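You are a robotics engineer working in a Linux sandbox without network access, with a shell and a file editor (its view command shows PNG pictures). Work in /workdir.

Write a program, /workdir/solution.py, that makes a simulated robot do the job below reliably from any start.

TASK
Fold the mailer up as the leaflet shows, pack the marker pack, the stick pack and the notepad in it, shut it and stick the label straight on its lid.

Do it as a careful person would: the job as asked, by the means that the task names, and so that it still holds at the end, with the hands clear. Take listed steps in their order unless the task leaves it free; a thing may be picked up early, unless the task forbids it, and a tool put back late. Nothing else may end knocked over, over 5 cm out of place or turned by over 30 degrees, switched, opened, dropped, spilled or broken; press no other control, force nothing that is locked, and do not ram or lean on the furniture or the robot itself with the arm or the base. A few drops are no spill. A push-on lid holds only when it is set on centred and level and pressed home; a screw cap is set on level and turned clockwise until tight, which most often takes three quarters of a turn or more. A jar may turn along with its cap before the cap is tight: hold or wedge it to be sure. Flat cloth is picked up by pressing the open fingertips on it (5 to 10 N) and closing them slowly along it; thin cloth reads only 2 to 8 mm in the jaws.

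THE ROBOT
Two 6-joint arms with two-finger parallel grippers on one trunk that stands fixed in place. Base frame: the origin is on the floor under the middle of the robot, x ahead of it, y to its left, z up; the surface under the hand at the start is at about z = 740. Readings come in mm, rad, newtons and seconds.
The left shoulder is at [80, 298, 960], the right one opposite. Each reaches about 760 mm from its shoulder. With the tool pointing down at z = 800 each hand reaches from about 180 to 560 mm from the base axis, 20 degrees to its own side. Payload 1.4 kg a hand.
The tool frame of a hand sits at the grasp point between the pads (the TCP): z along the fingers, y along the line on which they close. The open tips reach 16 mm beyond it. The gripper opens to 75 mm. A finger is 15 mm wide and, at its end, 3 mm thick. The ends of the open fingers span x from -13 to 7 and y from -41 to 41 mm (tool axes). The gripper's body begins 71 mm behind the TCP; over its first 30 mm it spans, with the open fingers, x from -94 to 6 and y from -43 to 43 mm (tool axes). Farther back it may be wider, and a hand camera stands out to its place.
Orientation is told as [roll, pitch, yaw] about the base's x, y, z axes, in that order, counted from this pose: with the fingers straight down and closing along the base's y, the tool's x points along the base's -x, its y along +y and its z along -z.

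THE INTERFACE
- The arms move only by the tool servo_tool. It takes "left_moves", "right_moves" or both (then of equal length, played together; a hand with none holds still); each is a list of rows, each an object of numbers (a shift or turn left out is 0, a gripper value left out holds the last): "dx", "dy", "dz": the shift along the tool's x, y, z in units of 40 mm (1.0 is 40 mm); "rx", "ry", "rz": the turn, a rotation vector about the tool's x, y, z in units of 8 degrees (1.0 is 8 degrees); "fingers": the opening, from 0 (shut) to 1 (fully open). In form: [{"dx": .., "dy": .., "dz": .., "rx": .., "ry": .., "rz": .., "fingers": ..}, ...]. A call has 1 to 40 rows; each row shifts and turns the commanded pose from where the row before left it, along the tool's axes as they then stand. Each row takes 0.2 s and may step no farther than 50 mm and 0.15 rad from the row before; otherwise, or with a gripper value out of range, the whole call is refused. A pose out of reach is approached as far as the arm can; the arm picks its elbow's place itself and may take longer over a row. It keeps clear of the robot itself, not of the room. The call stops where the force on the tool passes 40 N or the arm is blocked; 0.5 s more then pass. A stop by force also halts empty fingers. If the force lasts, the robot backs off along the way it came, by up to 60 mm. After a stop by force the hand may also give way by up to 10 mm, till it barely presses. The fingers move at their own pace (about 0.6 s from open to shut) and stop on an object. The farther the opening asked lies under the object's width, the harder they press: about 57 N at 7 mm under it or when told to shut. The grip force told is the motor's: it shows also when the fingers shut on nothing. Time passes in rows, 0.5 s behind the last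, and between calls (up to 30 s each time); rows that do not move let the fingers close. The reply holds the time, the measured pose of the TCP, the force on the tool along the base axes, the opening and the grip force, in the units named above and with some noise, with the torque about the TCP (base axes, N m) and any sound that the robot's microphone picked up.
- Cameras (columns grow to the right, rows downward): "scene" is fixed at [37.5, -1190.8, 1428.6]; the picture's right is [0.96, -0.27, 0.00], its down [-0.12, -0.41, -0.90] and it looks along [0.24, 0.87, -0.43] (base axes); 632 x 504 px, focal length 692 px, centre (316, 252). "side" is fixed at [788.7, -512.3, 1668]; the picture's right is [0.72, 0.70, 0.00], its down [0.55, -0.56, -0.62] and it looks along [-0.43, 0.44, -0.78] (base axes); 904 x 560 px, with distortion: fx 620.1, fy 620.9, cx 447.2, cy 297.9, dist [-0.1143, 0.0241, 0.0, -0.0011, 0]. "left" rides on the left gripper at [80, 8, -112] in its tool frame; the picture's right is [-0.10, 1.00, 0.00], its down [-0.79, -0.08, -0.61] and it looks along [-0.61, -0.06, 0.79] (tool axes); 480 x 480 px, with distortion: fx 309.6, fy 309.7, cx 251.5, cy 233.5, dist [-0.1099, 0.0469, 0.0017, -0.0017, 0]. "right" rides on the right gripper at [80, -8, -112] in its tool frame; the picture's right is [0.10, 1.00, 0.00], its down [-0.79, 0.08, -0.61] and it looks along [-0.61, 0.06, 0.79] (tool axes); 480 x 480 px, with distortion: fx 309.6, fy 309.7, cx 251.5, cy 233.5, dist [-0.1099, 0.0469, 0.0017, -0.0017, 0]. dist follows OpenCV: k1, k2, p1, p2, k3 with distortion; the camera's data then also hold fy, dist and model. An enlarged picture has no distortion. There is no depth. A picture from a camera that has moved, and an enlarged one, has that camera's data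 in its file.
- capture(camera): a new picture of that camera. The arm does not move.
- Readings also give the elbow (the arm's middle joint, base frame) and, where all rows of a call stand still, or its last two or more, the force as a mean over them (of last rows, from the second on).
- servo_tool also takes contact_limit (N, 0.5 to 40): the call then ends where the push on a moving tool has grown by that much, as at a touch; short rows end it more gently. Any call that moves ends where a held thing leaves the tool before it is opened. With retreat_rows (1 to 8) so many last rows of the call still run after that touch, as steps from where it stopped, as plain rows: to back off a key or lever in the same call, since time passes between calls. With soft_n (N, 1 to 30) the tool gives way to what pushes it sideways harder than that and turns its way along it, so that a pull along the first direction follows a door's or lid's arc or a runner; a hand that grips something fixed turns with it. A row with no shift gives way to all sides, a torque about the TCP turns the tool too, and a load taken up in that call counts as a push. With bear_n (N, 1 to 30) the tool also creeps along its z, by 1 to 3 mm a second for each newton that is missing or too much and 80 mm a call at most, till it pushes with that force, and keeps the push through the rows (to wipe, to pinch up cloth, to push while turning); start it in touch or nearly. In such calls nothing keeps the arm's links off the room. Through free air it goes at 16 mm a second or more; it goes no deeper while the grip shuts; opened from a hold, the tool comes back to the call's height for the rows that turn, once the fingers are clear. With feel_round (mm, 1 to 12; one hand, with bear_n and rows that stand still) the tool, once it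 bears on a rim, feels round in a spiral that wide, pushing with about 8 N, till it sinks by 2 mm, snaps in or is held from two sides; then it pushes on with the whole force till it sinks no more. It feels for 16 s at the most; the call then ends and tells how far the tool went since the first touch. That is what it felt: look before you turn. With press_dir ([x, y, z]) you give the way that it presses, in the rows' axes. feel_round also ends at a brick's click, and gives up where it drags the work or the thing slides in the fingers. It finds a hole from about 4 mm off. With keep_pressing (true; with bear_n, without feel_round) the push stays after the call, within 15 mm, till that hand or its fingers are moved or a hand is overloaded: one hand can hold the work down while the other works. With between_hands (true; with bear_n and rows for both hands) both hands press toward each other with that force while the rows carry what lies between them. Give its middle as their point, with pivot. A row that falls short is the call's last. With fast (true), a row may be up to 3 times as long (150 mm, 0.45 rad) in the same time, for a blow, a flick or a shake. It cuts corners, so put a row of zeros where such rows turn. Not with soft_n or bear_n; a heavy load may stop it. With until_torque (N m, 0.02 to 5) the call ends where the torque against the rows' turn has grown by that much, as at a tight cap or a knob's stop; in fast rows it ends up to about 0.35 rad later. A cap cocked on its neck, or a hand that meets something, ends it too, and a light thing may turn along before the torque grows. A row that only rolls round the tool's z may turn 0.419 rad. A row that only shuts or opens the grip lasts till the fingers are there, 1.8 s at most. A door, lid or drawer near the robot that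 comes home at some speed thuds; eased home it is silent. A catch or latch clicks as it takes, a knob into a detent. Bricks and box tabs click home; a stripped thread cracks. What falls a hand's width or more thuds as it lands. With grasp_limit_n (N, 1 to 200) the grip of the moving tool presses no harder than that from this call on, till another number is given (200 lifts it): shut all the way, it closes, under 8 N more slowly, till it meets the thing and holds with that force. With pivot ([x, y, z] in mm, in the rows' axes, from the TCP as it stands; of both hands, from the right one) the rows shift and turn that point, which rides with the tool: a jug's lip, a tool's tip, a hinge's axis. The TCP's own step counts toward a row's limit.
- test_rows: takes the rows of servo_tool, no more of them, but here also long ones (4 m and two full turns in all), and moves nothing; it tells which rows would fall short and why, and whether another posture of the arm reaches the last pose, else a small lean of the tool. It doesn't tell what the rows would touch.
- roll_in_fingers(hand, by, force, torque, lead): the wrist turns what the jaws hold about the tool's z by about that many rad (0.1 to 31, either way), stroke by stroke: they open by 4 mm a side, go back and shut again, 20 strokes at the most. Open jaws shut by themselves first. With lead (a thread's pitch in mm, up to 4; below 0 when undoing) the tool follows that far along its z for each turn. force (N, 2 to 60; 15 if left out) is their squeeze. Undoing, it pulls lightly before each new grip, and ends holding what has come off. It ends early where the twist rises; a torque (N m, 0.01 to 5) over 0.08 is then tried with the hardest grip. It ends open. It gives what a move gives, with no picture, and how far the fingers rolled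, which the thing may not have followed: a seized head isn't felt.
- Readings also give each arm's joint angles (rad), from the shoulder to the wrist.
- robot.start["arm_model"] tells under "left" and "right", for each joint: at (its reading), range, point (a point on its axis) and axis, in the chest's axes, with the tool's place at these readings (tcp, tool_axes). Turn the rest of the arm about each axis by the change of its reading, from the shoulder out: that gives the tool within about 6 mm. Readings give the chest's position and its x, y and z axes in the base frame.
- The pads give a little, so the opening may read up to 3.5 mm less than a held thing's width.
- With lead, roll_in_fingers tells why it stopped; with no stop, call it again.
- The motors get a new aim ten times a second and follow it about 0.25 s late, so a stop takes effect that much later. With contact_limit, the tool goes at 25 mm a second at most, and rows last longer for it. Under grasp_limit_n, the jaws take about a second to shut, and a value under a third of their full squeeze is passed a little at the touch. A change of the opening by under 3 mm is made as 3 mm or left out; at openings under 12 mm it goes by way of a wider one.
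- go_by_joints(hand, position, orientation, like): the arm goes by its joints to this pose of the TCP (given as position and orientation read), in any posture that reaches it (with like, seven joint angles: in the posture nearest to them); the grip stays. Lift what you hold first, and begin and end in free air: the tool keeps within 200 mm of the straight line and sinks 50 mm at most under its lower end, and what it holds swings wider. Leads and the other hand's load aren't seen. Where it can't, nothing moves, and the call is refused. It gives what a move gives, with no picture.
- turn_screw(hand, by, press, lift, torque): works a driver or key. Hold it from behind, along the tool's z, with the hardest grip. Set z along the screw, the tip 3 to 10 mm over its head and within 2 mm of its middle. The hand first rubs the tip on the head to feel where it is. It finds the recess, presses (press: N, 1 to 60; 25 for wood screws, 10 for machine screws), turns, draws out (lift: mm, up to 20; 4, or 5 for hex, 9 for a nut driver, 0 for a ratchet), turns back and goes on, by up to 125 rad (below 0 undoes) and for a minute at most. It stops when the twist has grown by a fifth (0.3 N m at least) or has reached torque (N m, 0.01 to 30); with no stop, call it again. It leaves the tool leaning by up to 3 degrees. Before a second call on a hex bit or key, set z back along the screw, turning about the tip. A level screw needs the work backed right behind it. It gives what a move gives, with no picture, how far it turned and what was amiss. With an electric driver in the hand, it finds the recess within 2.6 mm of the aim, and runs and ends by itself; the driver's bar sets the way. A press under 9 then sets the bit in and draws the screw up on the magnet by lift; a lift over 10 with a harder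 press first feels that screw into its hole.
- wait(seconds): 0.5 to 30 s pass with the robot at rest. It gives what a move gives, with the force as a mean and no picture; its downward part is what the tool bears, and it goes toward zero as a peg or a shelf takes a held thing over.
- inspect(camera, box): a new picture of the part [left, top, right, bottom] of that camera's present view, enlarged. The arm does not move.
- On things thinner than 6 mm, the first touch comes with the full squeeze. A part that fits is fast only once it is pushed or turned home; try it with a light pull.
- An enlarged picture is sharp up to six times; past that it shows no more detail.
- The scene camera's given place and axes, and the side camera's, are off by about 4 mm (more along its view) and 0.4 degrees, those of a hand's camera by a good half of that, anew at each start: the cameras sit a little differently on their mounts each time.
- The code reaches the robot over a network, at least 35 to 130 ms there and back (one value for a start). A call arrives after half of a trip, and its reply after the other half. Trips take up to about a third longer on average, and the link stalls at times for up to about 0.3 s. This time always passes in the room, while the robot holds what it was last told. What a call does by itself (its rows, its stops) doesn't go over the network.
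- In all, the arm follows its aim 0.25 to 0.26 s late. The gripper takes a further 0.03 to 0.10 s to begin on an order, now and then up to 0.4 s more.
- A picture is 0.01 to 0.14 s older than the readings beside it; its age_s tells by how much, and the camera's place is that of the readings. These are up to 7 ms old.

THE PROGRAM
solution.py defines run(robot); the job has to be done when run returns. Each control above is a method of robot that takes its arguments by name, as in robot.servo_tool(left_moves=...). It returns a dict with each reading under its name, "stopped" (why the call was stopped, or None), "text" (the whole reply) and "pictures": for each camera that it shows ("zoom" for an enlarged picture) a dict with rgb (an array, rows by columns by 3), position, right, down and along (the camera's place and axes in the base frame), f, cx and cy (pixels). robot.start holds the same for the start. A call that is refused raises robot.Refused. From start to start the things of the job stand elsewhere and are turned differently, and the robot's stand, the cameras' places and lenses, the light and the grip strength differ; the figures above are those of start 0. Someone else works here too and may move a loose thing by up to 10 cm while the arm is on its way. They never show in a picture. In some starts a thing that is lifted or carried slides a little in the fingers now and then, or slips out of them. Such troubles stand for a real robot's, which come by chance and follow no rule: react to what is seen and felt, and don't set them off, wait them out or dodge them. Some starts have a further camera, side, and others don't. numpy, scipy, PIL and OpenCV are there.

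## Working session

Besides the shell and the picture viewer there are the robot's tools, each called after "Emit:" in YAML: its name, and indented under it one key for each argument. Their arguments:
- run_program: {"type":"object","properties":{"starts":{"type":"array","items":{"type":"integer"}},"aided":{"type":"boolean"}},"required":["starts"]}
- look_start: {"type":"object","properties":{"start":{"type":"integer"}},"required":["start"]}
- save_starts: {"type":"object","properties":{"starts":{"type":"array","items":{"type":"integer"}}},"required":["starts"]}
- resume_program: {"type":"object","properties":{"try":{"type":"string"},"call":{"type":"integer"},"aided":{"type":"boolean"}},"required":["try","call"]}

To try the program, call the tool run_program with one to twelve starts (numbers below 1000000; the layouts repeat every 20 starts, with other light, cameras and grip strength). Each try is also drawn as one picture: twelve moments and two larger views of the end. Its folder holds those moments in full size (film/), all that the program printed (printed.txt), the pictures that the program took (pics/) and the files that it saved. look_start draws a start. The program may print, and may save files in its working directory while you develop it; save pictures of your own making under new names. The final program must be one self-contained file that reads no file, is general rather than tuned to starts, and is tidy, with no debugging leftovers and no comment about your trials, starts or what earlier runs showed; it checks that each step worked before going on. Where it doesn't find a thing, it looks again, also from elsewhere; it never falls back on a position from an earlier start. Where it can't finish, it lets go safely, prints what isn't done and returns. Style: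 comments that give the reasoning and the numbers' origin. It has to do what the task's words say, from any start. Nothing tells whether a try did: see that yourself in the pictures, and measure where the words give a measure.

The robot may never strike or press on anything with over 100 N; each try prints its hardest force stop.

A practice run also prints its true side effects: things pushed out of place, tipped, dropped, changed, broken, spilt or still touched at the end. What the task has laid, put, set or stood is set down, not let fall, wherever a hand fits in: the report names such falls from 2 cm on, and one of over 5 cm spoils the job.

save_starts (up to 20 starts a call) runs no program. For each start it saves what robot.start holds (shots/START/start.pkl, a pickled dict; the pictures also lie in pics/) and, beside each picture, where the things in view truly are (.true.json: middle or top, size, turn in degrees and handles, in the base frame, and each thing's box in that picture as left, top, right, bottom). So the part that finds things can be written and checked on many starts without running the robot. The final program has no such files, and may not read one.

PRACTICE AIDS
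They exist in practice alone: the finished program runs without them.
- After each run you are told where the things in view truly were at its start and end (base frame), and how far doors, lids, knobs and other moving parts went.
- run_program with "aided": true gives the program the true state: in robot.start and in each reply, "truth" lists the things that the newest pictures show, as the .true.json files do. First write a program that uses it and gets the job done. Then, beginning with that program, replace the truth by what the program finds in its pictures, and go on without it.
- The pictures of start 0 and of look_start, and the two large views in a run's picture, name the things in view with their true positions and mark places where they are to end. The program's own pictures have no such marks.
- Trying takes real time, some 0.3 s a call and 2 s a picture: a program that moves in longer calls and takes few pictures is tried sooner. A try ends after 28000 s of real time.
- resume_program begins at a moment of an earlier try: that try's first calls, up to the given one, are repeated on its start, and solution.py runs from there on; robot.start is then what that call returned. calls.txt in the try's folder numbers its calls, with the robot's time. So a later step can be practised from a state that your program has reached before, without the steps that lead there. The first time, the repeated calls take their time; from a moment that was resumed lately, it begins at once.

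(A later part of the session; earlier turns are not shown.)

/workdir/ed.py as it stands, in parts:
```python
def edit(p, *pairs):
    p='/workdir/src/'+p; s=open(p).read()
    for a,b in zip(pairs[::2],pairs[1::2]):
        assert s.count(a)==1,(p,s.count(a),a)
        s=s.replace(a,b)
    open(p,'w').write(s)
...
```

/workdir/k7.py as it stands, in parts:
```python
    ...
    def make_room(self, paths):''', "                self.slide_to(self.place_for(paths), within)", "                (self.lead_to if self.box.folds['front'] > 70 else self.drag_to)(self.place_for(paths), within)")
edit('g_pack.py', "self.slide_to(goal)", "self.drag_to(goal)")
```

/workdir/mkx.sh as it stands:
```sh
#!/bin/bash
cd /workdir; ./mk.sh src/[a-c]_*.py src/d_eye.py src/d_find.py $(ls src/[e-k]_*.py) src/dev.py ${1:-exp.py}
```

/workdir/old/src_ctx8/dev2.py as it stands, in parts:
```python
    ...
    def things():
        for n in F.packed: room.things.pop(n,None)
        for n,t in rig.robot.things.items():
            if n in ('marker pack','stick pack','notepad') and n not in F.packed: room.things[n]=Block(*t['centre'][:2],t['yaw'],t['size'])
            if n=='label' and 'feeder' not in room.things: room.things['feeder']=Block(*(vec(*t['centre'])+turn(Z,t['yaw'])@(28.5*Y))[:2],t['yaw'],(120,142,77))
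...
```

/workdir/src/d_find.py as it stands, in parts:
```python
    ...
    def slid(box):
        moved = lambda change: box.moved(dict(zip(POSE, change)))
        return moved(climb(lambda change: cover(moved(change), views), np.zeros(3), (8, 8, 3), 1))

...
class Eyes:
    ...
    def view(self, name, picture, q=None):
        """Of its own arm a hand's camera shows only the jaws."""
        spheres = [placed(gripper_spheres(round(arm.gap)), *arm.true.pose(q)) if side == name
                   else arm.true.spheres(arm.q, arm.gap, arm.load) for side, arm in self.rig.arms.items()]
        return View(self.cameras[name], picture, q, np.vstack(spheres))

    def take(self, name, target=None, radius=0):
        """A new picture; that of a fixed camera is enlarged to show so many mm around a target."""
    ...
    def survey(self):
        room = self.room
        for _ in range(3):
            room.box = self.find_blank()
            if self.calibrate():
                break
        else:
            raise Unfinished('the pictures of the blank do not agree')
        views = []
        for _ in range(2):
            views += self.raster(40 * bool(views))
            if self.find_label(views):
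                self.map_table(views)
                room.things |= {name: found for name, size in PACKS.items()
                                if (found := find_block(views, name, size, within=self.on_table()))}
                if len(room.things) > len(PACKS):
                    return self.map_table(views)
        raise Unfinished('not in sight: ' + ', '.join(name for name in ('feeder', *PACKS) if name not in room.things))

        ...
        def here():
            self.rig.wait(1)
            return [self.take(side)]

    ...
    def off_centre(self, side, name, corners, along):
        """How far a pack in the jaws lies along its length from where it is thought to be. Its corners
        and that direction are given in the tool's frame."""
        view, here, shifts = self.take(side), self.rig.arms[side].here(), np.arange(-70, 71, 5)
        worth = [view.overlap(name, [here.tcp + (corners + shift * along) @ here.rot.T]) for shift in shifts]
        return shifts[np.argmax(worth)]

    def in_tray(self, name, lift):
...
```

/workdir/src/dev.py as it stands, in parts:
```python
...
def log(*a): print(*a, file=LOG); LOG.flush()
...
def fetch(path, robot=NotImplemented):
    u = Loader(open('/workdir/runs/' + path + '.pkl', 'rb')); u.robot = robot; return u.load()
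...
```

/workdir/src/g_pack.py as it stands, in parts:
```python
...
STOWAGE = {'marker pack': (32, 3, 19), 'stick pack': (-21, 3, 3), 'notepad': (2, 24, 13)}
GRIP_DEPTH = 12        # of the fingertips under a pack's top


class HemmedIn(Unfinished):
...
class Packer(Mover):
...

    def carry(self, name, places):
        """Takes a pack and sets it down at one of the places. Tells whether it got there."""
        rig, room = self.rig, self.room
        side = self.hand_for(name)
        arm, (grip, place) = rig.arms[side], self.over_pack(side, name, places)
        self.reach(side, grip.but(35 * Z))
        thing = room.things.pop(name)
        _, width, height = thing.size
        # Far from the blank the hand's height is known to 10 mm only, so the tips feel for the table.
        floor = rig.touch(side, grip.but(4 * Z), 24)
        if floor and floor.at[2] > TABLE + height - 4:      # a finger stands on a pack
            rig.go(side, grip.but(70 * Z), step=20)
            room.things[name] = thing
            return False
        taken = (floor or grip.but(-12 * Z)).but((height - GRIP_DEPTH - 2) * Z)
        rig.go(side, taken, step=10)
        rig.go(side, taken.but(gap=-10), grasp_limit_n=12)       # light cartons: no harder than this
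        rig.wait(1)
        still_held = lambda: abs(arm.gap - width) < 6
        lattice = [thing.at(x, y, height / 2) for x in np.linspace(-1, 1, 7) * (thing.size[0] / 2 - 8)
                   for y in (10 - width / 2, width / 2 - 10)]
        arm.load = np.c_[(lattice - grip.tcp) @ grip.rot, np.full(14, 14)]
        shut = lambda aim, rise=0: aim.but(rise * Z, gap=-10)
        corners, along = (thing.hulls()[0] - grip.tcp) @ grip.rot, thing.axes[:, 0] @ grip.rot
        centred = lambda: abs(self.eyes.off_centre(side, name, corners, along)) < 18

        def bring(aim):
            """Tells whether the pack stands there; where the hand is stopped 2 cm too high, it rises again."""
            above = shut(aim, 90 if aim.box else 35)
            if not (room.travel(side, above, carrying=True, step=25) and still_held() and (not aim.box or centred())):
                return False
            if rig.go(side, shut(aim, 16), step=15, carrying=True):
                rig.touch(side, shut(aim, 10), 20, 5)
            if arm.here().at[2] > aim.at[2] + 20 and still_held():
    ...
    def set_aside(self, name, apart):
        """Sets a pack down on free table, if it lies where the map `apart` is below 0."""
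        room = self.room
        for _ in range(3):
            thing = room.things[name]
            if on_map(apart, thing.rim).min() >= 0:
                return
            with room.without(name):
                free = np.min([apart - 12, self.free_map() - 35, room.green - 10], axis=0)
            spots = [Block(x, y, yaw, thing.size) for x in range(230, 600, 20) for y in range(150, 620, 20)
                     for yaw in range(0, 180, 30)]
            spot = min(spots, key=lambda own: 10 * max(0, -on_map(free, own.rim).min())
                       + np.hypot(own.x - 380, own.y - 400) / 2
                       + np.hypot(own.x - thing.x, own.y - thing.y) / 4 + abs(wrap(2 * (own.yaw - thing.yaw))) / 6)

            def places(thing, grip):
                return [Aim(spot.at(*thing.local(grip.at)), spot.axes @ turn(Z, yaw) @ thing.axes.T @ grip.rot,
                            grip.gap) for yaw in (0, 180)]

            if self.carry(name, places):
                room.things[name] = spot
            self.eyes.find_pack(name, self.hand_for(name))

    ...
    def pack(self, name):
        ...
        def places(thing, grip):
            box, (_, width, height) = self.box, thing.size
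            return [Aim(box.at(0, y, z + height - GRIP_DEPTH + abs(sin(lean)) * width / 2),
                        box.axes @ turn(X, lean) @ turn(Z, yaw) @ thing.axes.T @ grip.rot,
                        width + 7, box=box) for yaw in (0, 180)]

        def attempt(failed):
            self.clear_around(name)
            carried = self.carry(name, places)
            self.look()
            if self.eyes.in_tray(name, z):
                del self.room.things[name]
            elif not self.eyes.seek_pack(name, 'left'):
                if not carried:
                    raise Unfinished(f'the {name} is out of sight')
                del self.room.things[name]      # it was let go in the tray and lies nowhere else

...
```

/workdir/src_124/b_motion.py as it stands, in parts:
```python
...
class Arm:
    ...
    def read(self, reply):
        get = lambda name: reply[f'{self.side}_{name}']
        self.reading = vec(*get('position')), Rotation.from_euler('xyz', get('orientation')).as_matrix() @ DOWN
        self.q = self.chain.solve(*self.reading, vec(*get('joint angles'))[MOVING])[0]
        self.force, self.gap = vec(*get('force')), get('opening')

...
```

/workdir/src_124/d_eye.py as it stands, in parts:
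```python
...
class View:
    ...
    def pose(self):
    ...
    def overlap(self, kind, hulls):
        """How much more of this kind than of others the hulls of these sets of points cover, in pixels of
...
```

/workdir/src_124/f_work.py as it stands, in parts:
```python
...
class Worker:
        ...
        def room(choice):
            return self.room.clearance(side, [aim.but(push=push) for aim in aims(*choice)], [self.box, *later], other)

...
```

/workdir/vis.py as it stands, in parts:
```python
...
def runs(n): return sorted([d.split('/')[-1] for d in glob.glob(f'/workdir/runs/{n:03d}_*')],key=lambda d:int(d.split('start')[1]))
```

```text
truly, at the start (base frame, mm): mailer middle [433.0, 134.0, 741.0], turned 136.0 degrees; marker pack middle [467.0, 450.0, 750.0], turned -79.0 degrees; mailer inside top [430.0, 131.0, 743.0], turned 136.0 degrees; stick pack middle [200.0, 309.0, 750.0], turned -99.0 degrees; notepad middle [276.0, 427.0, 749.0], turned -102.0 degrees; label middle [352.0, -286.0, 815.0], turned -63.0 degrees; mailer lid middle [300.0, -3.0, 741.0], turned to 0.0 degrees (shut 90.0, open 0.0); mailer right lid wing middle [215.0, 77.0, 741.0], turned to 0.0 degrees (shut 90.0, open 0.0); mailer tuck flap middle [236.0, -69.0, 741.0], turned to -0.0 degrees (shut 90.0, open 0.0); mailer back wall middle [366.0, 65.0, 741.0], turned to -0.0 degrees (shut 90.0, open 0.0); mailer right back ear middle [274.0, 155.0, 741.0], turned to 0.0 degrees (shut 90.0, open 0.0); mailer left lid wing middle [382.0, -85.0, 741.0], turned to 0.0 degrees (shut 90.0, open 0.0); mailer right inner wall middle [284.0, 278.0, 741.0], turned to 0.0 degrees (shut 90.0, open 0.0); mailer right wall top middle [310.0, 254.0, 741.0], turned to 0.0 degrees (shut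 90.0, open 0.0); mailer left back ear middle [459.0, -24.0, 741.0], turned to 0.0 degrees (shut 90.0, open 0.0); mailer right outer wall middle [335.0, 229.0, 741.0], turned to 0.0 degrees (shut 90.0, open 0.0)
truly, at the end (base frame, mm): mailer middle [446.0, 5.0, 741.0], turned -72.0 degrees; marker pack middle [478.0, 9.0, 753.0], turned -73.0 degrees; mailer inside top [450.0, 7.0, 743.0], turned -72.0 degrees; stick pack middle [427.0, -4.0, 753.0], turned 104.0 degrees; notepad middle [447.0, 2.0, 773.0], turned 107.0 degrees; label middle [451.0, -12.0, 806.0], turned -71.0 degrees; label feeder middle [388.0, -268.0, 777.0], turned -63.0 degrees; mailer left wall top middle [415.0, 101.0, 806.0], turned to 93.0 degrees (shut 90.0, open 0.0); mailer left front ear middle [381.0, 90.0, 773.0], turned to 89.6 degrees (shut 90.0, open 0.0); mailer left outer wall middle [414.0, 104.0, 774.0], turned to 89.6 degrees (shut 90.0, open 0.0); mailer left inner wall middle [416.0, 97.0, 774.0], turned to 86.4 degrees (shut 90.0, open 0.0); mailer left lid wing middle [419.0, 91.0, 780.0], turned to 96.2 degrees (shut 90.0, open 0.0); mailer left back ear middle [448.0, 111.0, 772.0], turned to 89.6 degrees (shut 90.0, open 0.0); mailer right front ear middle [443.0, -101.0, 773.0], turned to 89.6 degrees (shut 90.0, open 0.0); mailer right wall top middle [477.0, -90.0, 806.0], turned to 92.7 degrees (shut 90.0, open 0.0); mailer right outer wall middle [478.0, -93.0, 774.0], turned to 89.6 degrees (shut 90.0, open 0.0)
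truly, parts that move: mailer lid turns from 90 (shut) to 0 (open) degrees: 0 at the start, -25.8 to 91.5 on the way, 91.5 at the end; mailer right lid wing turns from 90 (shut) to 0 (open) degrees: 0 at the start, 0 to 158.2 on the way, 93.9 at the end; mailer tuck flap turns from 90 (shut) to 0 (open) degrees: -0 at the start, -0 to 117.9 on the way, 88.1 at the end; mailer back wall turns from 90 (shut) to 0 (open) degrees: -0 at the start, -0 to 91 on the way, 90.7 at the end; mailer right back ear turns from 90 (shut) to 0 (open) degrees: 0 at the start, 0 to 158.3 on the way, 89.6 at the end; mailer left lid wing turns from 90 (shut) to 0 (open) degrees: 0 at the start, -0.1 to 162.3 on the way, 96.2 at the end; mailer right inner wall turns from 90 (shut) to 0 (open) degrees: 0 at the start, 0 to 130.2 on the way, 86.7 at the end; mailer right wall top turns from 90 (shut) to 0 (open) degrees: 0 at the start, -0.1 to 94 on the way, 92.7 at the end

start 193: the program ran to its end; ended at 2226 s after 1143 calls; force stops 0; side effects: none; picture: runs/125_start193/film.png
truly, at the start (base frame, mm): mailer middle [494.0, -181.0, 741.0], turned -3.0 degrees; marker pack middle [583.0, 262.0, 750.0], turned -63.0 degrees; mailer inside top [494.0, -177.0, 743.0], turned -3.0 degrees; stick pack middle [366.0, 160.0, 750.0], turned 176.0 degrees; notepad middle [261.0, 206.0, 749.0], turned -70.0 degrees; label middle [515.0, -412.0, 815.0], turned -113.0 degrees; mailer left front ear middle [361.0, -270.0, 741.0], turned to -0.0 degrees (shut 90.0, open 0.0); label feeder middle [552.0, -428.0, 777.0], turned -113.0 degrees; mailer left inner wall middle [287.0, -172.0, 741.0], turned to 0.0 degrees (shut 90.0, open 0.0); mailer left wall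 top middle [322.0, -173.0, 741.0], turned to 0.0 degrees (shut 90.0, open 0.0); mailer front wall middle [489.0, -277.0, 741.0], turned to 0.0 degrees (shut 90.0, open 0.0); mailer left outer wall middle [358.0, -175.0, 741.0], turned to 0.0 degrees (shut 90.0, open 0.0)
truly, at the end (base frame, mm): mailer middle [448.0, 24.0, 741.0], turned -74.0 degrees; marker pack middle [481.0, 37.0, 753.0], turned -75.0 degrees; mailer inside top [452.0, 26.0, 743.0], turned -74.0 degrees; stick pack middle [432.0, 15.0, 753.0], turned 106.0 degrees; notepad middle [449.0, 19.0, 773.0], turned 105.0 degrees; label middle [452.0, 6.0, 806.0], turned -76.0 degrees; mailer left wall top middle [420.0, 121.0, 807.0], turned to 87.2 degrees (shut 90.0, open 0.0); mailer left outer wall middle [419.0, 124.0, 774.0], turned to 89.6 degrees (shut 90.0, open 0.0); mailer left inner wall middle [421.0, 117.0, 775.0], turned to 92.2 degrees (shut 90.0, open 0.0); mailer left lid wing middle [424.0, 111.0, 780.0], turned to 94.3 degrees (shut 90.0, open 0.0); mailer left back ear middle [454.0, 130.0, 772.0], turned to 89.6 degrees (shut 90.0, open 0.0); label feeder middle [552.0, -428.0, 777.0], turned -113.0 degrees; mailer right front ear middle [442.0, -82.0, 773.0], turned to 89.6 degrees (shut 90.0, open 0.0); mailer right wall top middle [476.0, -72.0, 807.0], turned to 89.0 degrees (shut 90.0, open 0.0); mailer right outer wall middle [477.0, -75.0, 774.0], turned to 89.6 degrees (shut 90.0, open 0.0); mailer right inner wall middle [475.0, -68.0, 775.0], turned to 90.4 degrees (shut 90.0, open 0.0)
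truly, parts that move: mailer left front ear turns from 90 (shut) to 0 (open) degrees: -0 at the start, -49.9 to 156.7 on the way, 89.6 at the end; mailer left inner wall turns from 90 (shut) to 0 (open) degrees: 0 at the start, 0 to 132.5 on the way, 92.2 at the end; mailer left wall top turns from 90 (shut) to 0 (open) degrees: 0 at the start, 0 to 88.9 on the way, 87.2 at the end; mailer front wall turns from 90 (shut) to 0 (open) degrees: 0 at the start, 0 to 152.4 on the way, 89.4 at the end; mailer left outer wall turns from 90 (shut) to 0 (open) degrees: 0 at the start, 0 to 90.6 on the way, 89.6 at the end; mailer left lid wing turns from 90 (shut) to 0 (open) degrees: 0 at the start, 0 to 159.3 on the way, 94.3 at the end; mailer left back ear turns from 90 (shut) to 0 (open) degrees: 0 at the start, 0 to 158 on the way, 89.6 at the end; mailer tuck flap turns from 90 (shut) to 0 (open) degrees: -0 at the start, -0 to 118.6 on the way, 88.1 at the end

start 194: the program ran to its end; ended at 1948 s after 1032 calls; force stops 0; side effects: none; picture: runs/125_start194/film.png
truly, at the start (base frame, mm): mailer middle [448.0, 75.0, 741.0], turned -79.0 degrees; marker pack middle [699.0, 331.0, 750.0], turned -55.0 degrees; mailer inside top [451.0, 76.0, 743.0], turned -79.0 degrees; stick pack middle [575.0, 340.0, 750.0], turned -163.0 degrees; notepad middle [391.0, 382.0, 749.0], turned -98.0 degrees; label middle [639.0, -242.0, 815.0], turned -122.0 degrees; mailer front wall middle [353.0, 57.0, 741.0], turned to 0.0 degrees (shut 90.0, open 0.0); mailer right front ear middle [379.0, -69.0, 741.0], turned to -0.0 degrees (shut 90.0, open 0.0); mailer left front ear middle [329.0, 183.0, 741.0], turned to -0.0 degrees (shut 90.0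, open 0.0); mailer right outer wall middle [474.0, -58.0, 741.0], turned to 0.0 degrees (shut 90.0, open 0.0); mailer right wall top middle [481.0, -93.0, 741.0], turned to 0.0 degrees (shut 90.0, open 0.0); mailer right inner wall middle [488.0, -128.0, 741.0], turned to 0.0 degrees (shut 90.0, open 0.0); mailer left outer wall middle [421.0, 209.0, 741.0], turned to 0.0 degrees (shut 90.0, open 0.0); mailer back wall middle [542.0, 94.0, 741.0], turned to -0.0 degrees (shut 90.0, open 0.0); mailer left wall top middle [414.0, 244.0, 741.0], turned to 0.0 degrees (shut 90.0, open 0.0); mailer right back ear middle [566.0, -33.0, 741.0], turned to 0.0 degrees (shut 90.0, open 0.0)
truly, at the end (base frame, mm): mailer middle [451.0, 30.0, 741.0], turned -87.0 degrees; marker pack middle [485.0, 34.0, 753.0], turned -86.0 degrees; mailer inside top [455.0, 30.0, 743.0], turned -87.0 degrees; stick pack middle [432.0, 25.0, 753.0], turned 93.0 degrees; notepad middle [451.0, 26.0, 773.0], turned 93.0 degrees; label middle [453.0, 15.0, 806.0], turned -87.0 degrees; mailer left wall top middle [446.0, 130.0, 806.0], turned to 92.9 degrees (shut 90.0, open 0.0); mailer left front ear middle [410.0, 128.0, 773.0], turned to 89.6 degrees (shut 90.0, open 0.0); mailer left outer wall middle [446.0, 134.0, 774.0], turned to 89.6 degrees (shut 90.0, open 0.0); mailer left inner wall middle [446.0, 126.0, 774.0], turned to 86.5 degrees (shut 90.0, open 0.0); mailer left lid wing middle [447.0, 120.0, 780.0], turned to 95.9 degrees (shut 90.0, open 0.0); mailer left back ear middle [481.0, 132.0, 772.0], turned to 89.6 degrees (shut 90.0, open 0.0); mailer right front ear middle [422.0, -72.0, 773.0], turned to 89.6 degrees (shut 90.0, open 0.0); mailer right wall top middle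 [457.0, -70.0, 806.0], turned to 93.3 degrees (shut 90.0, open 0.0); mailer right outer wall middle [457.0, -73.0, 774.0], turned to 89.6 degrees (shut 90.0, open 0.0); mailer right inner wall middle [457.0, -66.0, 774.0], turned to 86.1 degrees (shut 90.0, open 0.0)
truly, parts that move: mailer front wall turns from 90 (shut) to 0 (open) degrees: 0 at the start, 0 to 151.8 on the way, 89.4 at the end; mailer right front ear turns from 90 (shut) to 0 (open) degrees: -0 at the start, -47.3 to 155.8 on the way, 89.6 at the end; mailer left front ear turns from 90 (shut) to 0 (open) degrees: -0 at the start, -47.3 to 157.4 on the way, 89.6 at the end; mailer right outer wall turns from 90 (shut) to 0 (open) degrees: 0 at the start, 0 to 90.5 on the way, 89.6 at the end; mailer right wall top turns from 90 (shut) to 0 (open) degrees: 0 at the start, -0.1 to 94 on the way, 93.3 at the end; mailer right inner wall turns from 90 (shut) to 0 (open) degrees: 0 at the start, 0 to 129.2 on the way, 86.1 at the end; mailer left outer wall turns from 90 (shut) to 0 (open) degrees: 0 at the start, 0 to 90.5 on the way, 89.6 at the end; mailer back wall turns from 90 (shut) to 0 (open) degrees: -0 at the start, -0 to 91 on the way, 90.7 at the end

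start 196: the program ran to its end; ended at 1845 s after 969 calls; force stops 0; side effects: none; picture: runs/125_start196/film.png
truly, at the start (base frame, mm): mailer middle [456.0, 111.0, 741.0], turned -111.0 degrees; marker pack middle [626.0, 427.0, 750.0], turned 85.0 degrees; mailer inside top [460.0, 109.0, 743.0], turned -111.0 degrees; stick pack middle [388.0, 360.0, 750.0], turned 128.0 degrees; notepad middle [677.0, 264.0, 749.0], turned 146.0 degrees; label middle [419.0, -369.0, 815.0], turned -82.0 degrees; mailer right front ear middle [322.0, 24.0, 741.0], turned to -0.0 degrees (shut 90.0, open 0.0); mailer right inner wall middle [383.0, -83.0, 741.0], turned to 0.0 degrees (shut 90.0, open 0.0); mailer right wall top middle [395.0, -50.0, 741.0], turned to 0.0 degrees (shut 90.0, open 0.0); mailer right outer wall middle [408.0, -16.0, 741.0], turned to 0.0 degrees (shut 90.0, open 0.0); mailer left front ear middle [413.0, 265.0, 741.0], turned to -0.0 degrees (shut 90.0, open 0.0); mailer front wall middle [366.0, 145.0, 741.0], turned to 0.0 degrees (shut 90.0, open 0.0); mailer right back ear middle [500.0, -43.0, 741.0], turned to 0.0 degrees (shut 90.0, open 0.0); mailer left outer wall middle [505.0, 238.0, 741.0], turned to 0.0 degrees (shut 90.0, open 0.0); mailer left wall top middle [518.0, 271.0, 741.0], turned to 0.0 degrees (shut 90.0, open 0.0); mailer left inner wall middle [530.0, 304.0, 741.0], turned to 0.0 degrees (shut 90.0, open 0.0)
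truly, at the end (base frame, mm): mailer middle [419.0, -4.0, 741.0], turned -77.0 degrees; marker pack middle [457.0, 4.0, 753.0], turned -77.0 degrees; mailer inside top [423.0, -3.0, 743.0], turned -77.0 degrees; stick pack middle [407.0, -10.0, 753.0], turned -79.0 degrees; notepad middle [431.0, -8.0, 773.0], turned 106.0 degrees; label middle [422.0, -21.0, 806.0], turned -77.0 degrees; label feeder middle [459.0, -363.0, 777.0], turned -82.0 degrees; mailer left wall top middle [396.0, 94.0, 807.0], turned to 88.8 degrees (shut 90.0, open 0.0); mailer right front ear middle [408.0, -109.0, 773.0], turned to 89.6 degrees (shut 90.0, open 0.0); mailer left front ear middle [361.0, 85.0, 773.0], turned to 89.6 degrees (shut 90.0, open 0.0); mailer left outer wall middle [395.0, 97.0, 774.0], turned to 89.6 degrees (shut 90.0, open 0.0); mailer right wall top middle [443.0, -101.0, 806.0], turned to 93.0 degrees (shut 90.0, open 0.0); mailer left inner wall middle [397.0, 90.0, 775.0], turned to 90.5 degrees (shut 90.0, open 0.0); mailer left lid wing middle [399.0, 83.0, 780.0], turned to 96.1 degrees (shut 90.0, open 0.0); mailer left back ear middle [430.0, 102.0, 772.0], turned to 89.6 degrees (shut 90.0, open 0.0); mailer right outer wall middle [443.0, -104.0, 774.0], turned to 89.6 degrees (shut 90.0, open 0.0)
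truly, parts that move: mailer right front ear turns from 90 (shut) to 0 (open) degrees: -0 at the start, -42.4 to 158.3 on the way, 89.6 at the end; mailer right inner wall turns from 90 (shut) to 0 (open) degrees: 0 at the start, 0 to 131.4 on the way, 86.4 at the end; mailer right wall top turns from 90 (shut) to 0 (open) degrees: 0 at the start, -0.1 to 93.9 on the way, 93 at the end; mailer right outer wall turns from 90 (shut) to 0 (open) degrees: 0 at the start, 0 to 90.5 on the way, 89.6 at the end; mailer left front ear turns from 90 (shut) to 0 (open) degrees: -0 at the start, -42.4 to 155.9 on the way, 89.6 at the end; mailer front wall turns from 90 (shut) to 0 (open) degrees: 0 at the start, -2.2 to 150.4 on the way, 89.3 at the end; mailer right back ear turns from 90 (shut) to 0 (open) degrees: 0 at the start, 0 to 157.2 on the way, 89.6 at the end; mailer left outer wall turns from 90 (shut) to 0 (open) degrees: 0 at the start, 0 to 90.5 on the way, 89.6 at the end

start 198: the program ran to its end; ended at 2040 s after 1083 calls; force stops 0; side effects: none; picture: runs/125_start198/film.png
truly, at the start (base frame, mm): mailer middle [407.0, -6.0, 741.0], turned -97.0 degrees; marker pack middle [486.0, 372.0, 750.0], turned 124.0 degrees; mailer inside top [411.0, -7.0, 743.0], turned -97.0 degrees; stick pack middle [638.0, 287.0, 750.0], turned -115.0 degrees; notepad middle [339.0, 298.0, 749.0], turned -50.0 degrees; label middle [462.0, -426.0, 815.0], turned -115.0 degrees; mailer right front ear middle [298.0, -123.0, 741.0], turned to -0.0 degrees (shut 90.0, open 0.0); mailer right outer wall middle [392.0, -141.0, 741.0], turned to 0.0 degrees (shut 90.0, open 0.0); mailer right wall top middle [388.0, -177.0, 741.0], turned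 to 0.0 degrees (shut 90.0, open 0.0); mailer front wall middle [312.0, 5.0, 741.0], turned to 0.0 degrees (shut 90.0, open 0.0); mailer right inner wall middle [384.0, -212.0, 741.0], turned to 0.0 degrees (shut 90.0, open 0.0); mailer left front ear middle [327.0, 132.0, 741.0], turned to -0.0 degrees (shut 90.0, open 0.0); mailer right back ear middle [488.0, -145.0, 741.0], turned to 0.0 degrees (shut 90.0, open 0.0); mailer left wall top middle [427.0, 165.0, 741.0], turned to 0.0 degrees (shut 90.0, open 0.0); mailer left outer wall middle [423.0, 129.0, 741.0], turned to 0.0 degrees (shut 90.0, open 0.0); mailer left inner wall middle [431.0, 200.0, 741.0], turned to 0.0 degrees (shut 90.0, open 0.0)
truly, at the end (base frame, mm): mailer middle [448.0, 22.0, 741.0], turned -73.0 degrees; marker pack middle [483.0, 31.0, 753.0], turned 106.0 degrees; mailer inside top [452.0, 23.0, 743.0], turned -73.0 degrees; stick pack middle [428.0, 18.0, 753.0], turned 106.0 degrees; notepad middle [451.0, 18.0, 773.0], turned 106.0 degrees; label middle [453.0, 0.0, 806.0], turned -74.0 degrees; mailer left wall top middle [420.0, 118.0, 807.0], turned to 89.3 degrees (shut 90.0, open 0.0); label feeder middle [499.0, -443.0, 777.0], turned -115.0 degrees; mailer left front ear middle [386.0, 107.0, 773.0], turned to 89.6 degrees (shut 90.0, open 0.0); mailer left outer wall middle [419.0, 121.0, 774.0], turned to 89.6 degrees (shut 90.0, open 0.0); mailer left inner wall middle [421.0, 114.0, 775.0], turned to 90.1 degrees (shut 90.0, open 0.0); mailer left lid wing middle [423.0, 108.0, 780.0], turned to 95.0 degrees (shut 90.0, open 0.0); mailer left back ear middle [453.0, 127.0, 772.0], turned to 89.6 degrees (shut 90.0, open 0.0); mailer right front ear middle [443.0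, -85.0, 773.0], turned to 89.6 degrees (shut 90.0, open 0.0); mailer right wall top middle [477.0, -75.0, 807.0], turned to 87.4 degrees (shut 90.0, open 0.0); mailer right outer wall middle [478.0, -78.0, 774.0], turned to 89.6 degrees (shut 90.0, open 0.0)
truly, parts that move: mailer right front ear turns from 90 (shut) to 0 (open) degrees: -0 at the start, -48.8 to 156.9 on the way, 89.6 at the end; mailer right outer wall turns from 90 (shut) to 0 (open) degrees: 0 at the start, 0 to 90.5 on the way, 89.6 at the end; mailer right wall top turns from 90 (shut) to 0 (open) degrees: 0 at the start, 0 to 88.8 on the way, 87.4 at the end; mailer front wall turns from 90 (shut) to 0 (open) degrees: 0 at the start, 0 to 152.1 on the way, 89.4 at the end; mailer right inner wall turns from 90 (shut) to 0 (open) degrees: 0 at the start, 0 to 128.9 on the way, 92 at the end; mailer left front ear turns from 90 (shut) to 0 (open) degrees: -0 at the start, -48.8 to 157.1 on the way, 89.6 at the end; mailer right back ear turns from 90 (shut) to 0 (open) degrees: 0 at the start, 0 to 158 on the way, 89.6 at the end; mailer left wall top turns from 90 (shut) to 0 (open) degrees: 0 at the start, 0 to 90.7 on the way, 89.3 at the end

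start 199: the program ran to its end; ended at 1926 s after 1000 calls; force stops 0; side effects: none; picture: runs/125_start199/film.png
truly, at the start (base frame, mm): mailer middle [441.0, 41.0, 741.0], turned -94.0 degrees; marker pack middle [404.0, 420.0, 750.0], turned 45.0 degrees; mailer inside top [445.0, 41.0, 743.0], turned -94.0 degrees; stick pack middle [544.0, 448.0, 750.0], turned 0.0 degrees; notepad middle [583.0, 337.0, 749.0], turned 23.0 degrees; label middle [503.0, -336.0, 815.0], turned -74.0 degrees; mailer right front ear middle [337.0, -81.0, 741.0], turned to -0.0 degrees (shut 90.0, open 0.0); mailer front wall middle [345.0, 48.0, 741.0], turned to 0.0 degrees (shut 90.0, open 0.0); mailer right outer wall middle [432.0, -95.0, 741.0], turned to 0.0 degrees (shut 90.0, open 0.0); mailer right wall top middle [429.0, -131.0, 741.0], turned to 0.0 degrees (shut 90.0, open 0.0); mailer right inner wall middle [427.0, -166.0, 741.0], turned to 0.0 degrees (shut 90.0, open 0.0); mailer left front ear middle [355.0, 176.0, 741.0], turned to -0.0 degrees (shut 90.0, open 0.0); mailer right back ear middle [527.0, -94.0, 741.0], turned to 0.0 degrees (shut 90.0, open 0.0); mailer back wall middle [538.0, 34.0, 741.0], turned to -0.0 degrees (shut 90.0, open 0.0); mailer left outer wall middle [451.0, 177.0, 741.0], turned to 0.0 degrees (shut 90.0, open 0.0); mailer left wall top middle [453.0, 212.0, 741.0], turned to 0.0 degrees (shut 90.0, open 0.0)
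truly, at the end (base frame, mm): mailer middle [449.0, 5.0, 741.0], turned -73.0 degrees; marker pack middle [481.0, 11.0, 753.0], turned -73.0 degrees; mailer inside top [453.0, 7.0, 743.0], turned -73.0 degrees; stick pack middle [434.0, -12.0, 753.0], turned -72.0 degrees; notepad middle [447.0, -3.0, 773.0], turned -74.0 degrees; label middle [456.0, -9.0, 806.0], turned -73.0 degrees; mailer left wall top middle [419.0, 101.0, 807.0], turned to 88.3 degrees (shut 90.0, open 0.0); label feeder middle [542.0, -325.0, 777.0], turned -74.0 degrees; mailer left front ear middle [385.0, 90.0, 773.0], turned to 89.6 degrees (shut 90.0, open 0.0); mailer left outer wall middle [418.0, 104.0, 774.0], turned to 89.6 degrees (shut 90.0, open 0.0); mailer left inner wall middle [420.0, 97.0, 775.0], turned to 91.1 degrees (shut 90.0, open 0.0); mailer left lid wing middle [423.0, 91.0, 780.0], turned to 95.4 degrees (shut 90.0, open 0.0); mailer left back ear middle [452.0, 111.0, 772.0], turned to 89.6 degrees (shut 90.0, open 0.0); mailer right front ear middle [445.0, -101.0, 773.0], turned to 89.6 degrees (shut 90.0, open 0.0); mailer right wall top middle [479.0, -90.0, 807.0], turned to 88.2 degrees (shut 90.0, open 0.0); mailer right outer wall middle [480.0, -93.0, 774.0], turned to 89.6 degrees (shut 90.0, open 0.0)
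truly, parts that move: mailer right front ear turns from 90 (shut) to 0 (open) degrees: -0 at the start, -57.3 to 157.7 on the way, 89.6 at the end; mailer front wall turns from 90 (shut) to 0 (open) degrees: 0 at the start, 0 to 154.6 on the way, 89.4 at the end; mailer right outer wall turns from 90 (shut) to 0 (open) degrees: 0 at the start, 0 to 90.6 on the way, 89.6 at the end; mailer right wall top turns from 90 (shut) to 0 (open) degrees: 0 at the start, 0 to 89.7 on the way, 88.2 at the end; mailer right inner wall turns from 90 (shut) to 0 (open) degrees: 0 at the start, 0 to 133.2 on the way, 91.2 at the end; mailer left front ear turns from 90 (shut) to 0 (open) degrees: -0 at the start, -57.3 to 155.9 on the way, 89.6 at the end; mailer right back ear turns from 90 (shut) to 0 (open) degrees: 0 at the start, 0 to 155.5 on the way, 89.6 at the end; mailer back wall turns from 90 (shut) to 0 (open) degrees: -0 at the start, -0 to 91.1 on the way, 90.7 at the end
```

```bash
cd /workdir && cp -r src src_125 && grep -E "STOP|!!|NOT FOUND|UNFIN|CRASH|LABEL" runs/125_*/log.txt | grep -v "label is\|left the tool" | cut -c10-130; python3 - <<'EOF'
import re,glob,collections
d=collections.defaultdict(list)
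for f in sorted(glob.glob('runs/125_*/log.txt')):
    for m in re.finditer(r'HELD (\w+)(?: pack)? (\w+) true (-?\d+) tilt (\d+) est (-?\d+)',open(f).read()):
        d[m[1],m[2]].append(f"{m[3]}/{m[5]}"+(f"t{m[4]}" if int(m[4])>22 or m[2]=='down' and int(m[4])>2 else ''))
for k,v in sorted(d.items()): print(k,' '.join(v))
EOF
```

```text
start169/log.txt:LABEL (18,-2,66) turn -1.0 tilt 2 [804.0, 808.0] [443,-9,-74] lid=91 flap=88 wing+=94 wing-=97
start181/log.txt:LABEL (23,-2,66) turn 2.0 tilt 2 [804.0, 808.0] [444,9,-73] lid=91 flap=88 wing+=94 wing-=95
start182/log.txt:  #152 STOP: stopped in row 1 (right hand): the force on the tool passed its limit at 40 N (the readings
start182/log.txt:LABEL (17,1,66) turn -2.0 tilt 2 [804.0, 808.0] [455,-25,-81] lid=92 flap=88 wing+=95 wing-=94
start189/log.txt:LABEL (24,3,66) turn 1.0 tilt 2 [804.0, 808.0] [396,10,-78] lid=91 flap=88 wing+=94 wing-=95
start190/log.txt:LABEL (19,-2,66) turn 1.0 tilt 2 [804.0, 808.0] [433,21,-73] lid=92 flap=88 wing+=96 wing-=95
start191/log.txt:  #300 STOP: stopped in row 2 (left hand): the force on the tool passed its limit at 40 N (the readings 
start191/log.txt:LABEL (17,0,66) turn 1.0 tilt 2 [804.0, 808.0] [446,22,-72] lid=92 flap=88 wing+=96 wing-=94
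start192/log.txt:LABEL (18,0,66) turn 1.0 tilt 2 [804.0, 808.0] [446,5,-72] lid=92 flap=88 wing+=94 wing-=96
start193/log.txt:LABEL (18,-1,66) turn -2.0 tilt 2 [804.0, 808.0] [448,24,-74] lid=92 flap=88 wing+=92 wing-=94
start194/log.txt:LABEL (15,1,66) turn 0.0 tilt 2 [804.0, 808.0] [451,30,-87] lid=92 flap=88 wing+=96 wing-=96
start196/log.txt:LABEL (17,-1,66) turn 0.0 tilt 2 [804.0, 808.0] [419,-4,-77] lid=91 flap=88 wing+=95 wing-=96
start198/log.txt:LABEL (23,-2,66) turn -1.0 tilt 2 [804.0, 808.0] [448,22,-73] lid=92 flap=88 wing+=95 wing-=95
start199/log.txt:LABEL (15,3,66) turn 0.0 tilt 2 [804.0, 808.0] [449,5,-73] lid=92 flap=88 wing+=95 wing-=95
('marker', 'down') -66/-65 -3/-5 4/5 -0/5 5/10 -5/-5 1/5 1/5 -29/-30 1/0 -8/-5 -7/-5 1/5 27/30 2/0 -6/0 -5/-5 -33/-30 -1/5
('marker', 'up') -1/-5 1/5 6/10 -2/-5 2/5 -28/-35 2/0 -5/-5 1/0 3/0 -0/5 -4/-5 2/5
('notepad', 'down') -3/-5 -5/0 -8/-5 -2/5 -2/0 23/25 -4/-5 -0/-5 -4/0 -2/0 -24/-20 -1/5 -3/0 -0/5 -3/5 -6/-10 -1/0 26/25 -0/5 1/10
('notepad', 'up') -1/0 -4/0 3/0 25/25 -1/-5 -3/0 -2/0 4/10 3/5 3/5 -5/-15 3/10 4/10
('stick', 'down') 5/5 1/5 -5/-5 28/30 6/5 -3/0 5/5 3/5 -32/-30 2/5 -3/5 -2/5 5/5 4/5 26/30 0/5 2/10 -2/5 -4/-5 23/25 -4/-5 7/10
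('stick', 'up') 4/5 6/5 1/0 3/5 -28/-30 5/5 -1/5 4/5 4/5 3/5 -4/-5 24/25 -2/-5 8/10
```

```bash
cd /workdir && export OMP_NUM_THREADS=1 OPENBLAS_NUM_THREADS=1 && sed -n '/^class View/,/def project/p' src/d_eye.py | head -40; cat > t1.py <<'EOF'
exec(open('vis.py').read())
import collections
d=collections.defaultdict(list)
for r in runs(125):
    for v in fetch(r+'/rec'):
        if v.tag!='held': continue
        h=v.held; p,rot=v.camera.arm.true.pose(v.q); shifts=np.arange(-70,71,2.5)
        w=np.array([v.overlap(h['name'],[p+(h['corners']+s*h['along'])@rot.T]) for s in shifts])
        true=h['true']
        d[h['name'],h['up']].append(f"{shifts[w.argmax()]-true:.0f}")
for k,v in sorted(d.items()): print(k,' '.join(v))
EOF
python3 t1.py
```

```text
class View:
    """One picture, and where its camera truly stood: for a hand's camera, at the joint angles q."""

    posed = None, None      # the errors that the pose was last reckoned for, and that pose

    def __init__(self, camera, picture, q, spheres):
        self.camera, self.rgb, self.q = camera, picture['rgb'], q
        self.lens = picture['f'], picture.get('fy', picture['f']), picture['cx'], picture['cy']
        self.distortion = picture.get('dist')
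        self.play = np.zeros(6)         # how far the joints, or a fixed camera, were off for this picture alone
        self.errors = [camera.error, self.play] + ([camera.arm.error] if camera.arm else [])
        self.hidden, self.maps = self.cover(spheres), {}

    def pose(self):
        state = np.concatenate(self.errors).tobytes()
        if state != self.posed[0]:
            camera, (position, axes), error = self.camera, self.camera.seat, self.camera.error + self.play
            if camera.arm:
                tcp, rot = camera.arm.chain.off_by(camera.arm.error).pose(self.q + self.play)
                position, axes, error = tcp + rot @ position, rot @ axes, camera.error
            self.posed = state, (position + axes @ error[:3], axes @ turn(error[3:]))
        return self.posed[1]

    def project(self, points):
('marker pack', np.False_) 1 1 3 3 5 0 2 4 -3 -3 6 -1 2 0 -2 6 0 6 6
('marker pack', np.True_) -1 1 4 -3 3 -4 -4 2 1 -3 0 -1 3
('notepad', np.False_) -2 5 3 4 2 2 2 -5 2 5 7 8 3 3 5 -4 1 1 3 6
('notepad', np.True_) 4 4 -0 0 -1 1 4 4 2 2 -5 5 6
('stick pack', np.False_) 3 4 2 2 -1 3 0 2 2 0 8 9 -0 -2 4 7 8 4 2 2 -1 6
('stick pack', np.True_) -1 -1 -1 2 -2 -3 3 -1 -1 2 1 1 -6 4
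```

```bash
cd /workdir && cat > e1.py <<'EOF'
exec(open('ed.py').read())
edit('d_find.py', '''        view, here, shifts = self.take(side), self.rig.arms[side].here(), np.arange(-70, 71, 5)
        worth = [view.overlap(name, [here.tcp + (corners + shift * along) @ here.rot.T]) for shift in shifts]
        return shifts[np.argmax(worth)]
''', '''        view = self.take(side)
        tcp, rot = self.rig.arms[side].true.pose(view.q)
        return max(range(-70, 71, 5), key=lambda shift: view.overlap(name, [tcp + (corners + shift * along) @ rot.T]))
''')
edit('g_pack.py', '''    def carry(self, name, places):
        """Takes a pack and sets it down at one of the places. Tells whether it got there."""
''', '''    def carry(self, name, places, wary):
        """Takes a pack and sets it down at one of the places. Tells whether it got there. If wary, it gives
        up on a pack that is seen to lie off centre in the jaws: it was moved at the last moment, or has slid."""
''',
'''        _, width, height = thing.size
        # Far''', '''        length, width, height = thing.size
        # Far''',
'''np.linspace(-1, 1, 7) * (thing.size[0] / 2 - 8)''', '''np.linspace(-1, 1, 7) * (length / 2 - 8)''',
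'''        centred = lambda: abs(self.eyes.off_centre(side, name, corners, along)) < 18
''', '''        leeway = min(27, ROOM_INSIDE - length / 2)
        centred = lambda: not wary or abs(self.eyes.off_centre(side, name, corners, along)) < leeway
''',
'''GRIP_DEPTH = 12        # of the fingertips under a pack's top
''', '''GRIP_DEPTH = 12         # of the fingertips under a pack's top
ROOM_INSIDE = 88        # from the tray's middle to where the lid's wings come down
''',
'''        for _ in range(3):
            thing = room.things[name]
''', '''        for failed in range(3):
            thing = room.things[name]
''',
'''            if self.carry(name, places):
''', '''            if self.carry(name, places, wary=not failed):
''',
'''            carried = self.carry(name, places)
''', '''            carried = self.carry(name, places, wary=failed < 2)        # glare can mislead that check again and again
''')
EOF
python3 e1.py; cat src/a_geo.py | sed -n 1,166p; sed -n 193,230p src/a_geo.py; sed -n '293,$p' src/a_geo.py
```

```text
"""Folds a mailer, packs it, shuts it and labels it, with two soft arms and cameras that give no depth.

The flat blank is a known shape, so it first serves as the target on which arms and cameras are calibrated.
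From then on a model of the mailer (its place and the angle of each crease) is fitted to new pictures after
every step, and the hands' ways are laid out in the mailer's frame. Lengths are in mm, forces in newtons, and
angles in degrees, except those of the joints.
"""
import contextlib
import copy
import functools
import itertools
import re

import cv2
import numpy as np
from scipy import ndimage
from scipy.spatial.distance import cdist
from scipy.spatial.transform import Rotation

X, Y, Z = np.eye(3)
TABLE = 740.0                          # height of the table top
DOWN = np.diag([-1.0, 1.0, -1.0])      # tool axes at roll = pitch = yaw = 0
OTHER = {'left': 'right', 'right': 'left'}
POSE = ('x', 'y', 'yaw')


class Unfinished(Exception):
    """The job cannot go on; the text tells why."""


def vec(*values):
    return np.array(values, float)


def unit(v):
    return v / np.linalg.norm(v)


def cos(degrees):
    return np.cos(np.radians(degrees))


def sin(degrees):
    return np.sin(np.radians(degrees))


def turn(axis, degrees=None):
    """Rotation matrix about an axis, or of a rotation vector in rad."""
    axis = np.asarray(axis, float)
    return cv2.Rodrigues(axis if degrees is None else unit(axis) * np.radians(degrees))[0]


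def turn_vector(rotation):
    return Rotation.from_matrix(rotation).as_rotvec()


def wrap(degrees):
    return (degrees + 180) % 360 - 180


def climb(worth, start, steps, halvings):
    """Goes from the start to ever better values, by steps along one axis that are halved at each top."""
    best, steps = (worth(start), start), np.diag(np.array(steps, float))
    for _ in range(halvings + 1):
        for _ in range(12):
            top = max(((worth(best[1] + step), best[1] + step) for step in (*steps, *-steps)), key=lambda own: own[0])
            if top[0] <= best[0]:
                break
            best = top
        steps /= 2
    return best[1]


# ---------------------------------------------------------------- the mailer

CARD = 3.0      # thickness; the creases turn about the middle of the card


def _both_halves(half):
    return half + [(-x, y) for x, y in half[::-1]]


def _panels():
    """The flat blank as measured in pictures from above: name -> (parent, point on the crease,
    crease axis, outline). The origin is the middle of the base, y points to the lid, and a
    positive angle lifts a panel off the table. A trailing + or - tells the side in x."""
    panels = {
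        'base': (None, None, None, _both_halves([(103.4, -64.5), (103.4, 64)])),
        'front': ('base', (0, -64.5), -X, _both_halves([(100.5, -64.5), (100.5, -128.8)])),
        'back': ('base', (0, 64), X, _both_halves([(100.5, 64), (100.5, 129)])),
        'lid': ('back', (0, 129), X, _both_halves([(92.5, 129), (92.5, 253.8)])),
        'flap': ('lid', (0, 253.8), X, _both_halves(
            [(87.7, 253.8), (87.7, 293), (84.3, 302.6), (77.4, 309.8), (68, 313.2)]))}
    ear = [(100.5, 67.2), (157, 67.2), (160.5, 71), (160.5, 111.5), (135, 125.2), (100.5, 127.5)]
    sides = {
        'front ear': ('front', ear[0][0], [(x, -y) for x, y in ear]),
        'back ear': ('back', ear[0][0], ear),
        'outer': ('base', 103.4, [(103.4, -65.6), (169, -65.6), (169, 65.6), (103.4, 65.6)]),
        'top': ('outer', 169, [(169, -62), (175.6, -62), (175.6, 62), (169, 62)]),
        'inner': ('top', 175.6, [(175.6, -62), (238.7, -59.5), (238.7, 59.5), (175.6, 62)]),
        'wing': ('lid', 92.5, [(92.5, 131), (103, 133.6), (117.2, 141.8), (131, 156.8),
                               (140.5, 170.7), (148.4, 185), (148.3, 228), (92.5, 247.5)])}
    for sign, mark in ((1, '+'), (-1, '-')):
        for name, (parent, crease, outline) in sides.items():
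            panels[name + mark] = (parent + mark if parent in sides else parent, (sign * crease, 0),
                                   -sign * Y, [(sign * x, y) for x, y in outline])
    return panels


PANELS = _panels()
BLANK = [panel[3] for panel in PANELS.values()]


def named(part, side):
    return part + ('+' if side > 0 else '-')


class Mailer:
    """Where the mailer stands and how far each crease is folded, in degrees."""

    worked = ()         # panels that the fingers are meant to touch

    def __init__(self, x, y, yaw, folds=None):
        self.x, self.y, self.yaw = x, y, yaw
        self.folds = dict.fromkeys(PANELS, 0.0) | (folds or {})

    def but(self, folds):
        return Mailer(self.x, self.y, self.yaw, self.folds | folds)

    def without(self, *panels):
        box = self.but({})
        box.worked = panels
        return box

    @property
    def axes(self):
        return turn(Z, self.yaw)

    def at(self, x, y, z=0.0):
        """A point of the mailer's frame (z from the table up) in the base frame."""
        return vec(self.x, self.y, TABLE) + self.axes @ vec(x, y, z)

    def local(self, points):
        return (points - self.at(0, 0)) @ self.axes

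    def frames(self):
        """For each panel (R, t): R @ (x, y, 0) + t is where its flat point (x, y) now is."""
        frames = {'base': (self.axes, self.at(0, 0, CARD / 2))}
        for name, (parent, point, axis, _) in PANELS.items():
            if parent:
                (rot, shift), own, point = frames[parent], turn(axis, self.folds[name]), vec(*point, 0)
                frames[name] = rot @ own, shift + rot @ (point - own @ point)
        return frames

    def moved(self, changes):
        """The mailer after these changes of x, y, yaw and folds."""
        x, y, yaw = (getattr(self, name) + changes.get(name, 0) for name in POSE)
        return Mailer(x, y, yaw, {name: angle + changes.get(name, 0) for name, angle in self.folds.items()})

    def hulls(self):
        return [np.array(PANELS[name][3]) @ rot[:, :2].T + shift for name, (rot, shift) in self.frames().items()]

    def slabs(self):
        return [(*frame, tuple(PANELS[name][3]), CARD) for name, frame in self.frames().items()]


        return np.linalg.norm(np.maximum(abs(self.local(points)[..., :2]) - self.size[:2] / 2, 0), axis=-1)

    def gap(self, spheres):
        beyond = np.abs(self.local(spheres[:, :3]) - (self.lift + self.size[2] / 2) * Z) - self.size / 2
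        return (np.linalg.norm(np.maximum(beyond, 0), axis=1) - spheres[:, 3]).min()


# ------------------------------------------------------------------ the arms

MOVING = [0, 1, 3, 4, 5, 6]      # of the seven joints that are read, the third is fixed
# How hard each joint holds its aim (N m/rad), from how far it gives under a known push.
STIFFNESS = vec(300, 330, 300, 15, 13, 7)
# How far friction keeps each joint behind its aim, from the readings after free moves.
FRICTION = np.radians([0.1, 0.28, 0.25, 1.1, 0.9, 0.95])


def _beads(a, b, radius_a, radius_b):
    """Spheres (x, y, z, radius) that fill a tapered rod."""
    a, b = vec(*a, radius_a), vec(*b, radius_b)
    count = int(np.linalg.norm(b[:3] - a[:3]) / max(6, 0.7 * min(radius_a, radius_b))) + 1
    return a + np.arange(count + 1)[:, None] / count * (b - a)


def placed(spheres, position, rot):
    return np.column_stack([spheres[:, :3] @ rot.T + position, spheres[:, 3]])


@functools.cache
def gripper_spheres(gap):
    """The gripper in its tool frame: the body and two triangular blades."""
    parts = [_beads((-82, y, -86), (-6, y, -86), 15, 15) for y in (-30, 0, 30)]
    for s in (-1, 1):
        y = s * gap / 2
        parts += [_beads((tip, y + 2 * s, 13), (root, y + 13 * s, -68), 3, 13)
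                  for tip, root in ((3, -5), (-3, -42), (-4, -80))]
    return np.vstack(parts)


    def spheres(self, q, gap, load):
        """The whole arm as spheres: load, gripper, roll motor, wrist motor and bracket, forearm, elbow."""
        p, rot, points, axes = self.links(q)
        hand = placed(np.vstack([load, gripper_spheres(5 * int(np.ceil(max(gap, 0) / 5))), self.behind]), p, rot)
        wrist = p + rot @ vec(-44, 0, -166)
        outward = unit(points[4] - wrist)
        # The forearm is cranked: it starts 60 mm beside the elbow and is 245 mm long.
        crank = points[3] + turn(axes[2], 13.8) @ unit(points[2] - points[3]) * 245
        return np.vstack([hand, _beads(wrist, wrist + 55 * outward, 35, 42),
                          _beads(wrist + 35 * outward, points[3], 36, 45),
                          _beads(points[3], (points[3] + crank) / 2, 38, 42),
                          _beads((points[3] + crank) / 2, crank, 42, 70),
                          _beads(points[2], (points[1] + points[2]) / 2, 68, 38)])


def sphere_gap(a, b):
    return (cdist(a[:, :3], b[:, :3]) - a[:, None, 3] - b[None, :, 3]).min()


def arms_gap(a, b):
    """The gap between two arms, each given as (true spheres, spheres as read). The robot stops a
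    move that would bring the latter within some 15 mm of each other."""
    return min(sphere_gap(a[0], b[0]), sphere_gap(a[1], b[1]) - 15)


def outline_distance(points, outline):
    """Distance of 2-D points from a convex outline; 0 inside it."""
    a = np.array(outline, float)
    edge = np.roll(a, -1, 0) - a
    rel = points[:, None] - a
    along = np.clip((rel * edge).sum(2) / (edge * edge).sum(1), 0, 1)
    side = edge[:, 0] * rel[..., 1] - edge[:, 1] * rel[..., 0]
    outside = (side > 0).any(1) & (side < 0).any(1)
    return np.linalg.norm(rel - along[..., None] * edge, axis=2).min(1) * outside


def panel_gaps(spheres, mailer):
    gaps = {}
    for name, (rot, shift) in mailer.frames().items():
        if name in mailer.worked:
            continue
        local = (spheres[:, :3] - shift) @ rot
        gaps[name] = (np.hypot(outline_distance(local[:, :2], PANELS[name][3]), local[:, 2])
                      - spheres[:, 3] - CARD / 2).min()
    return gaps
```

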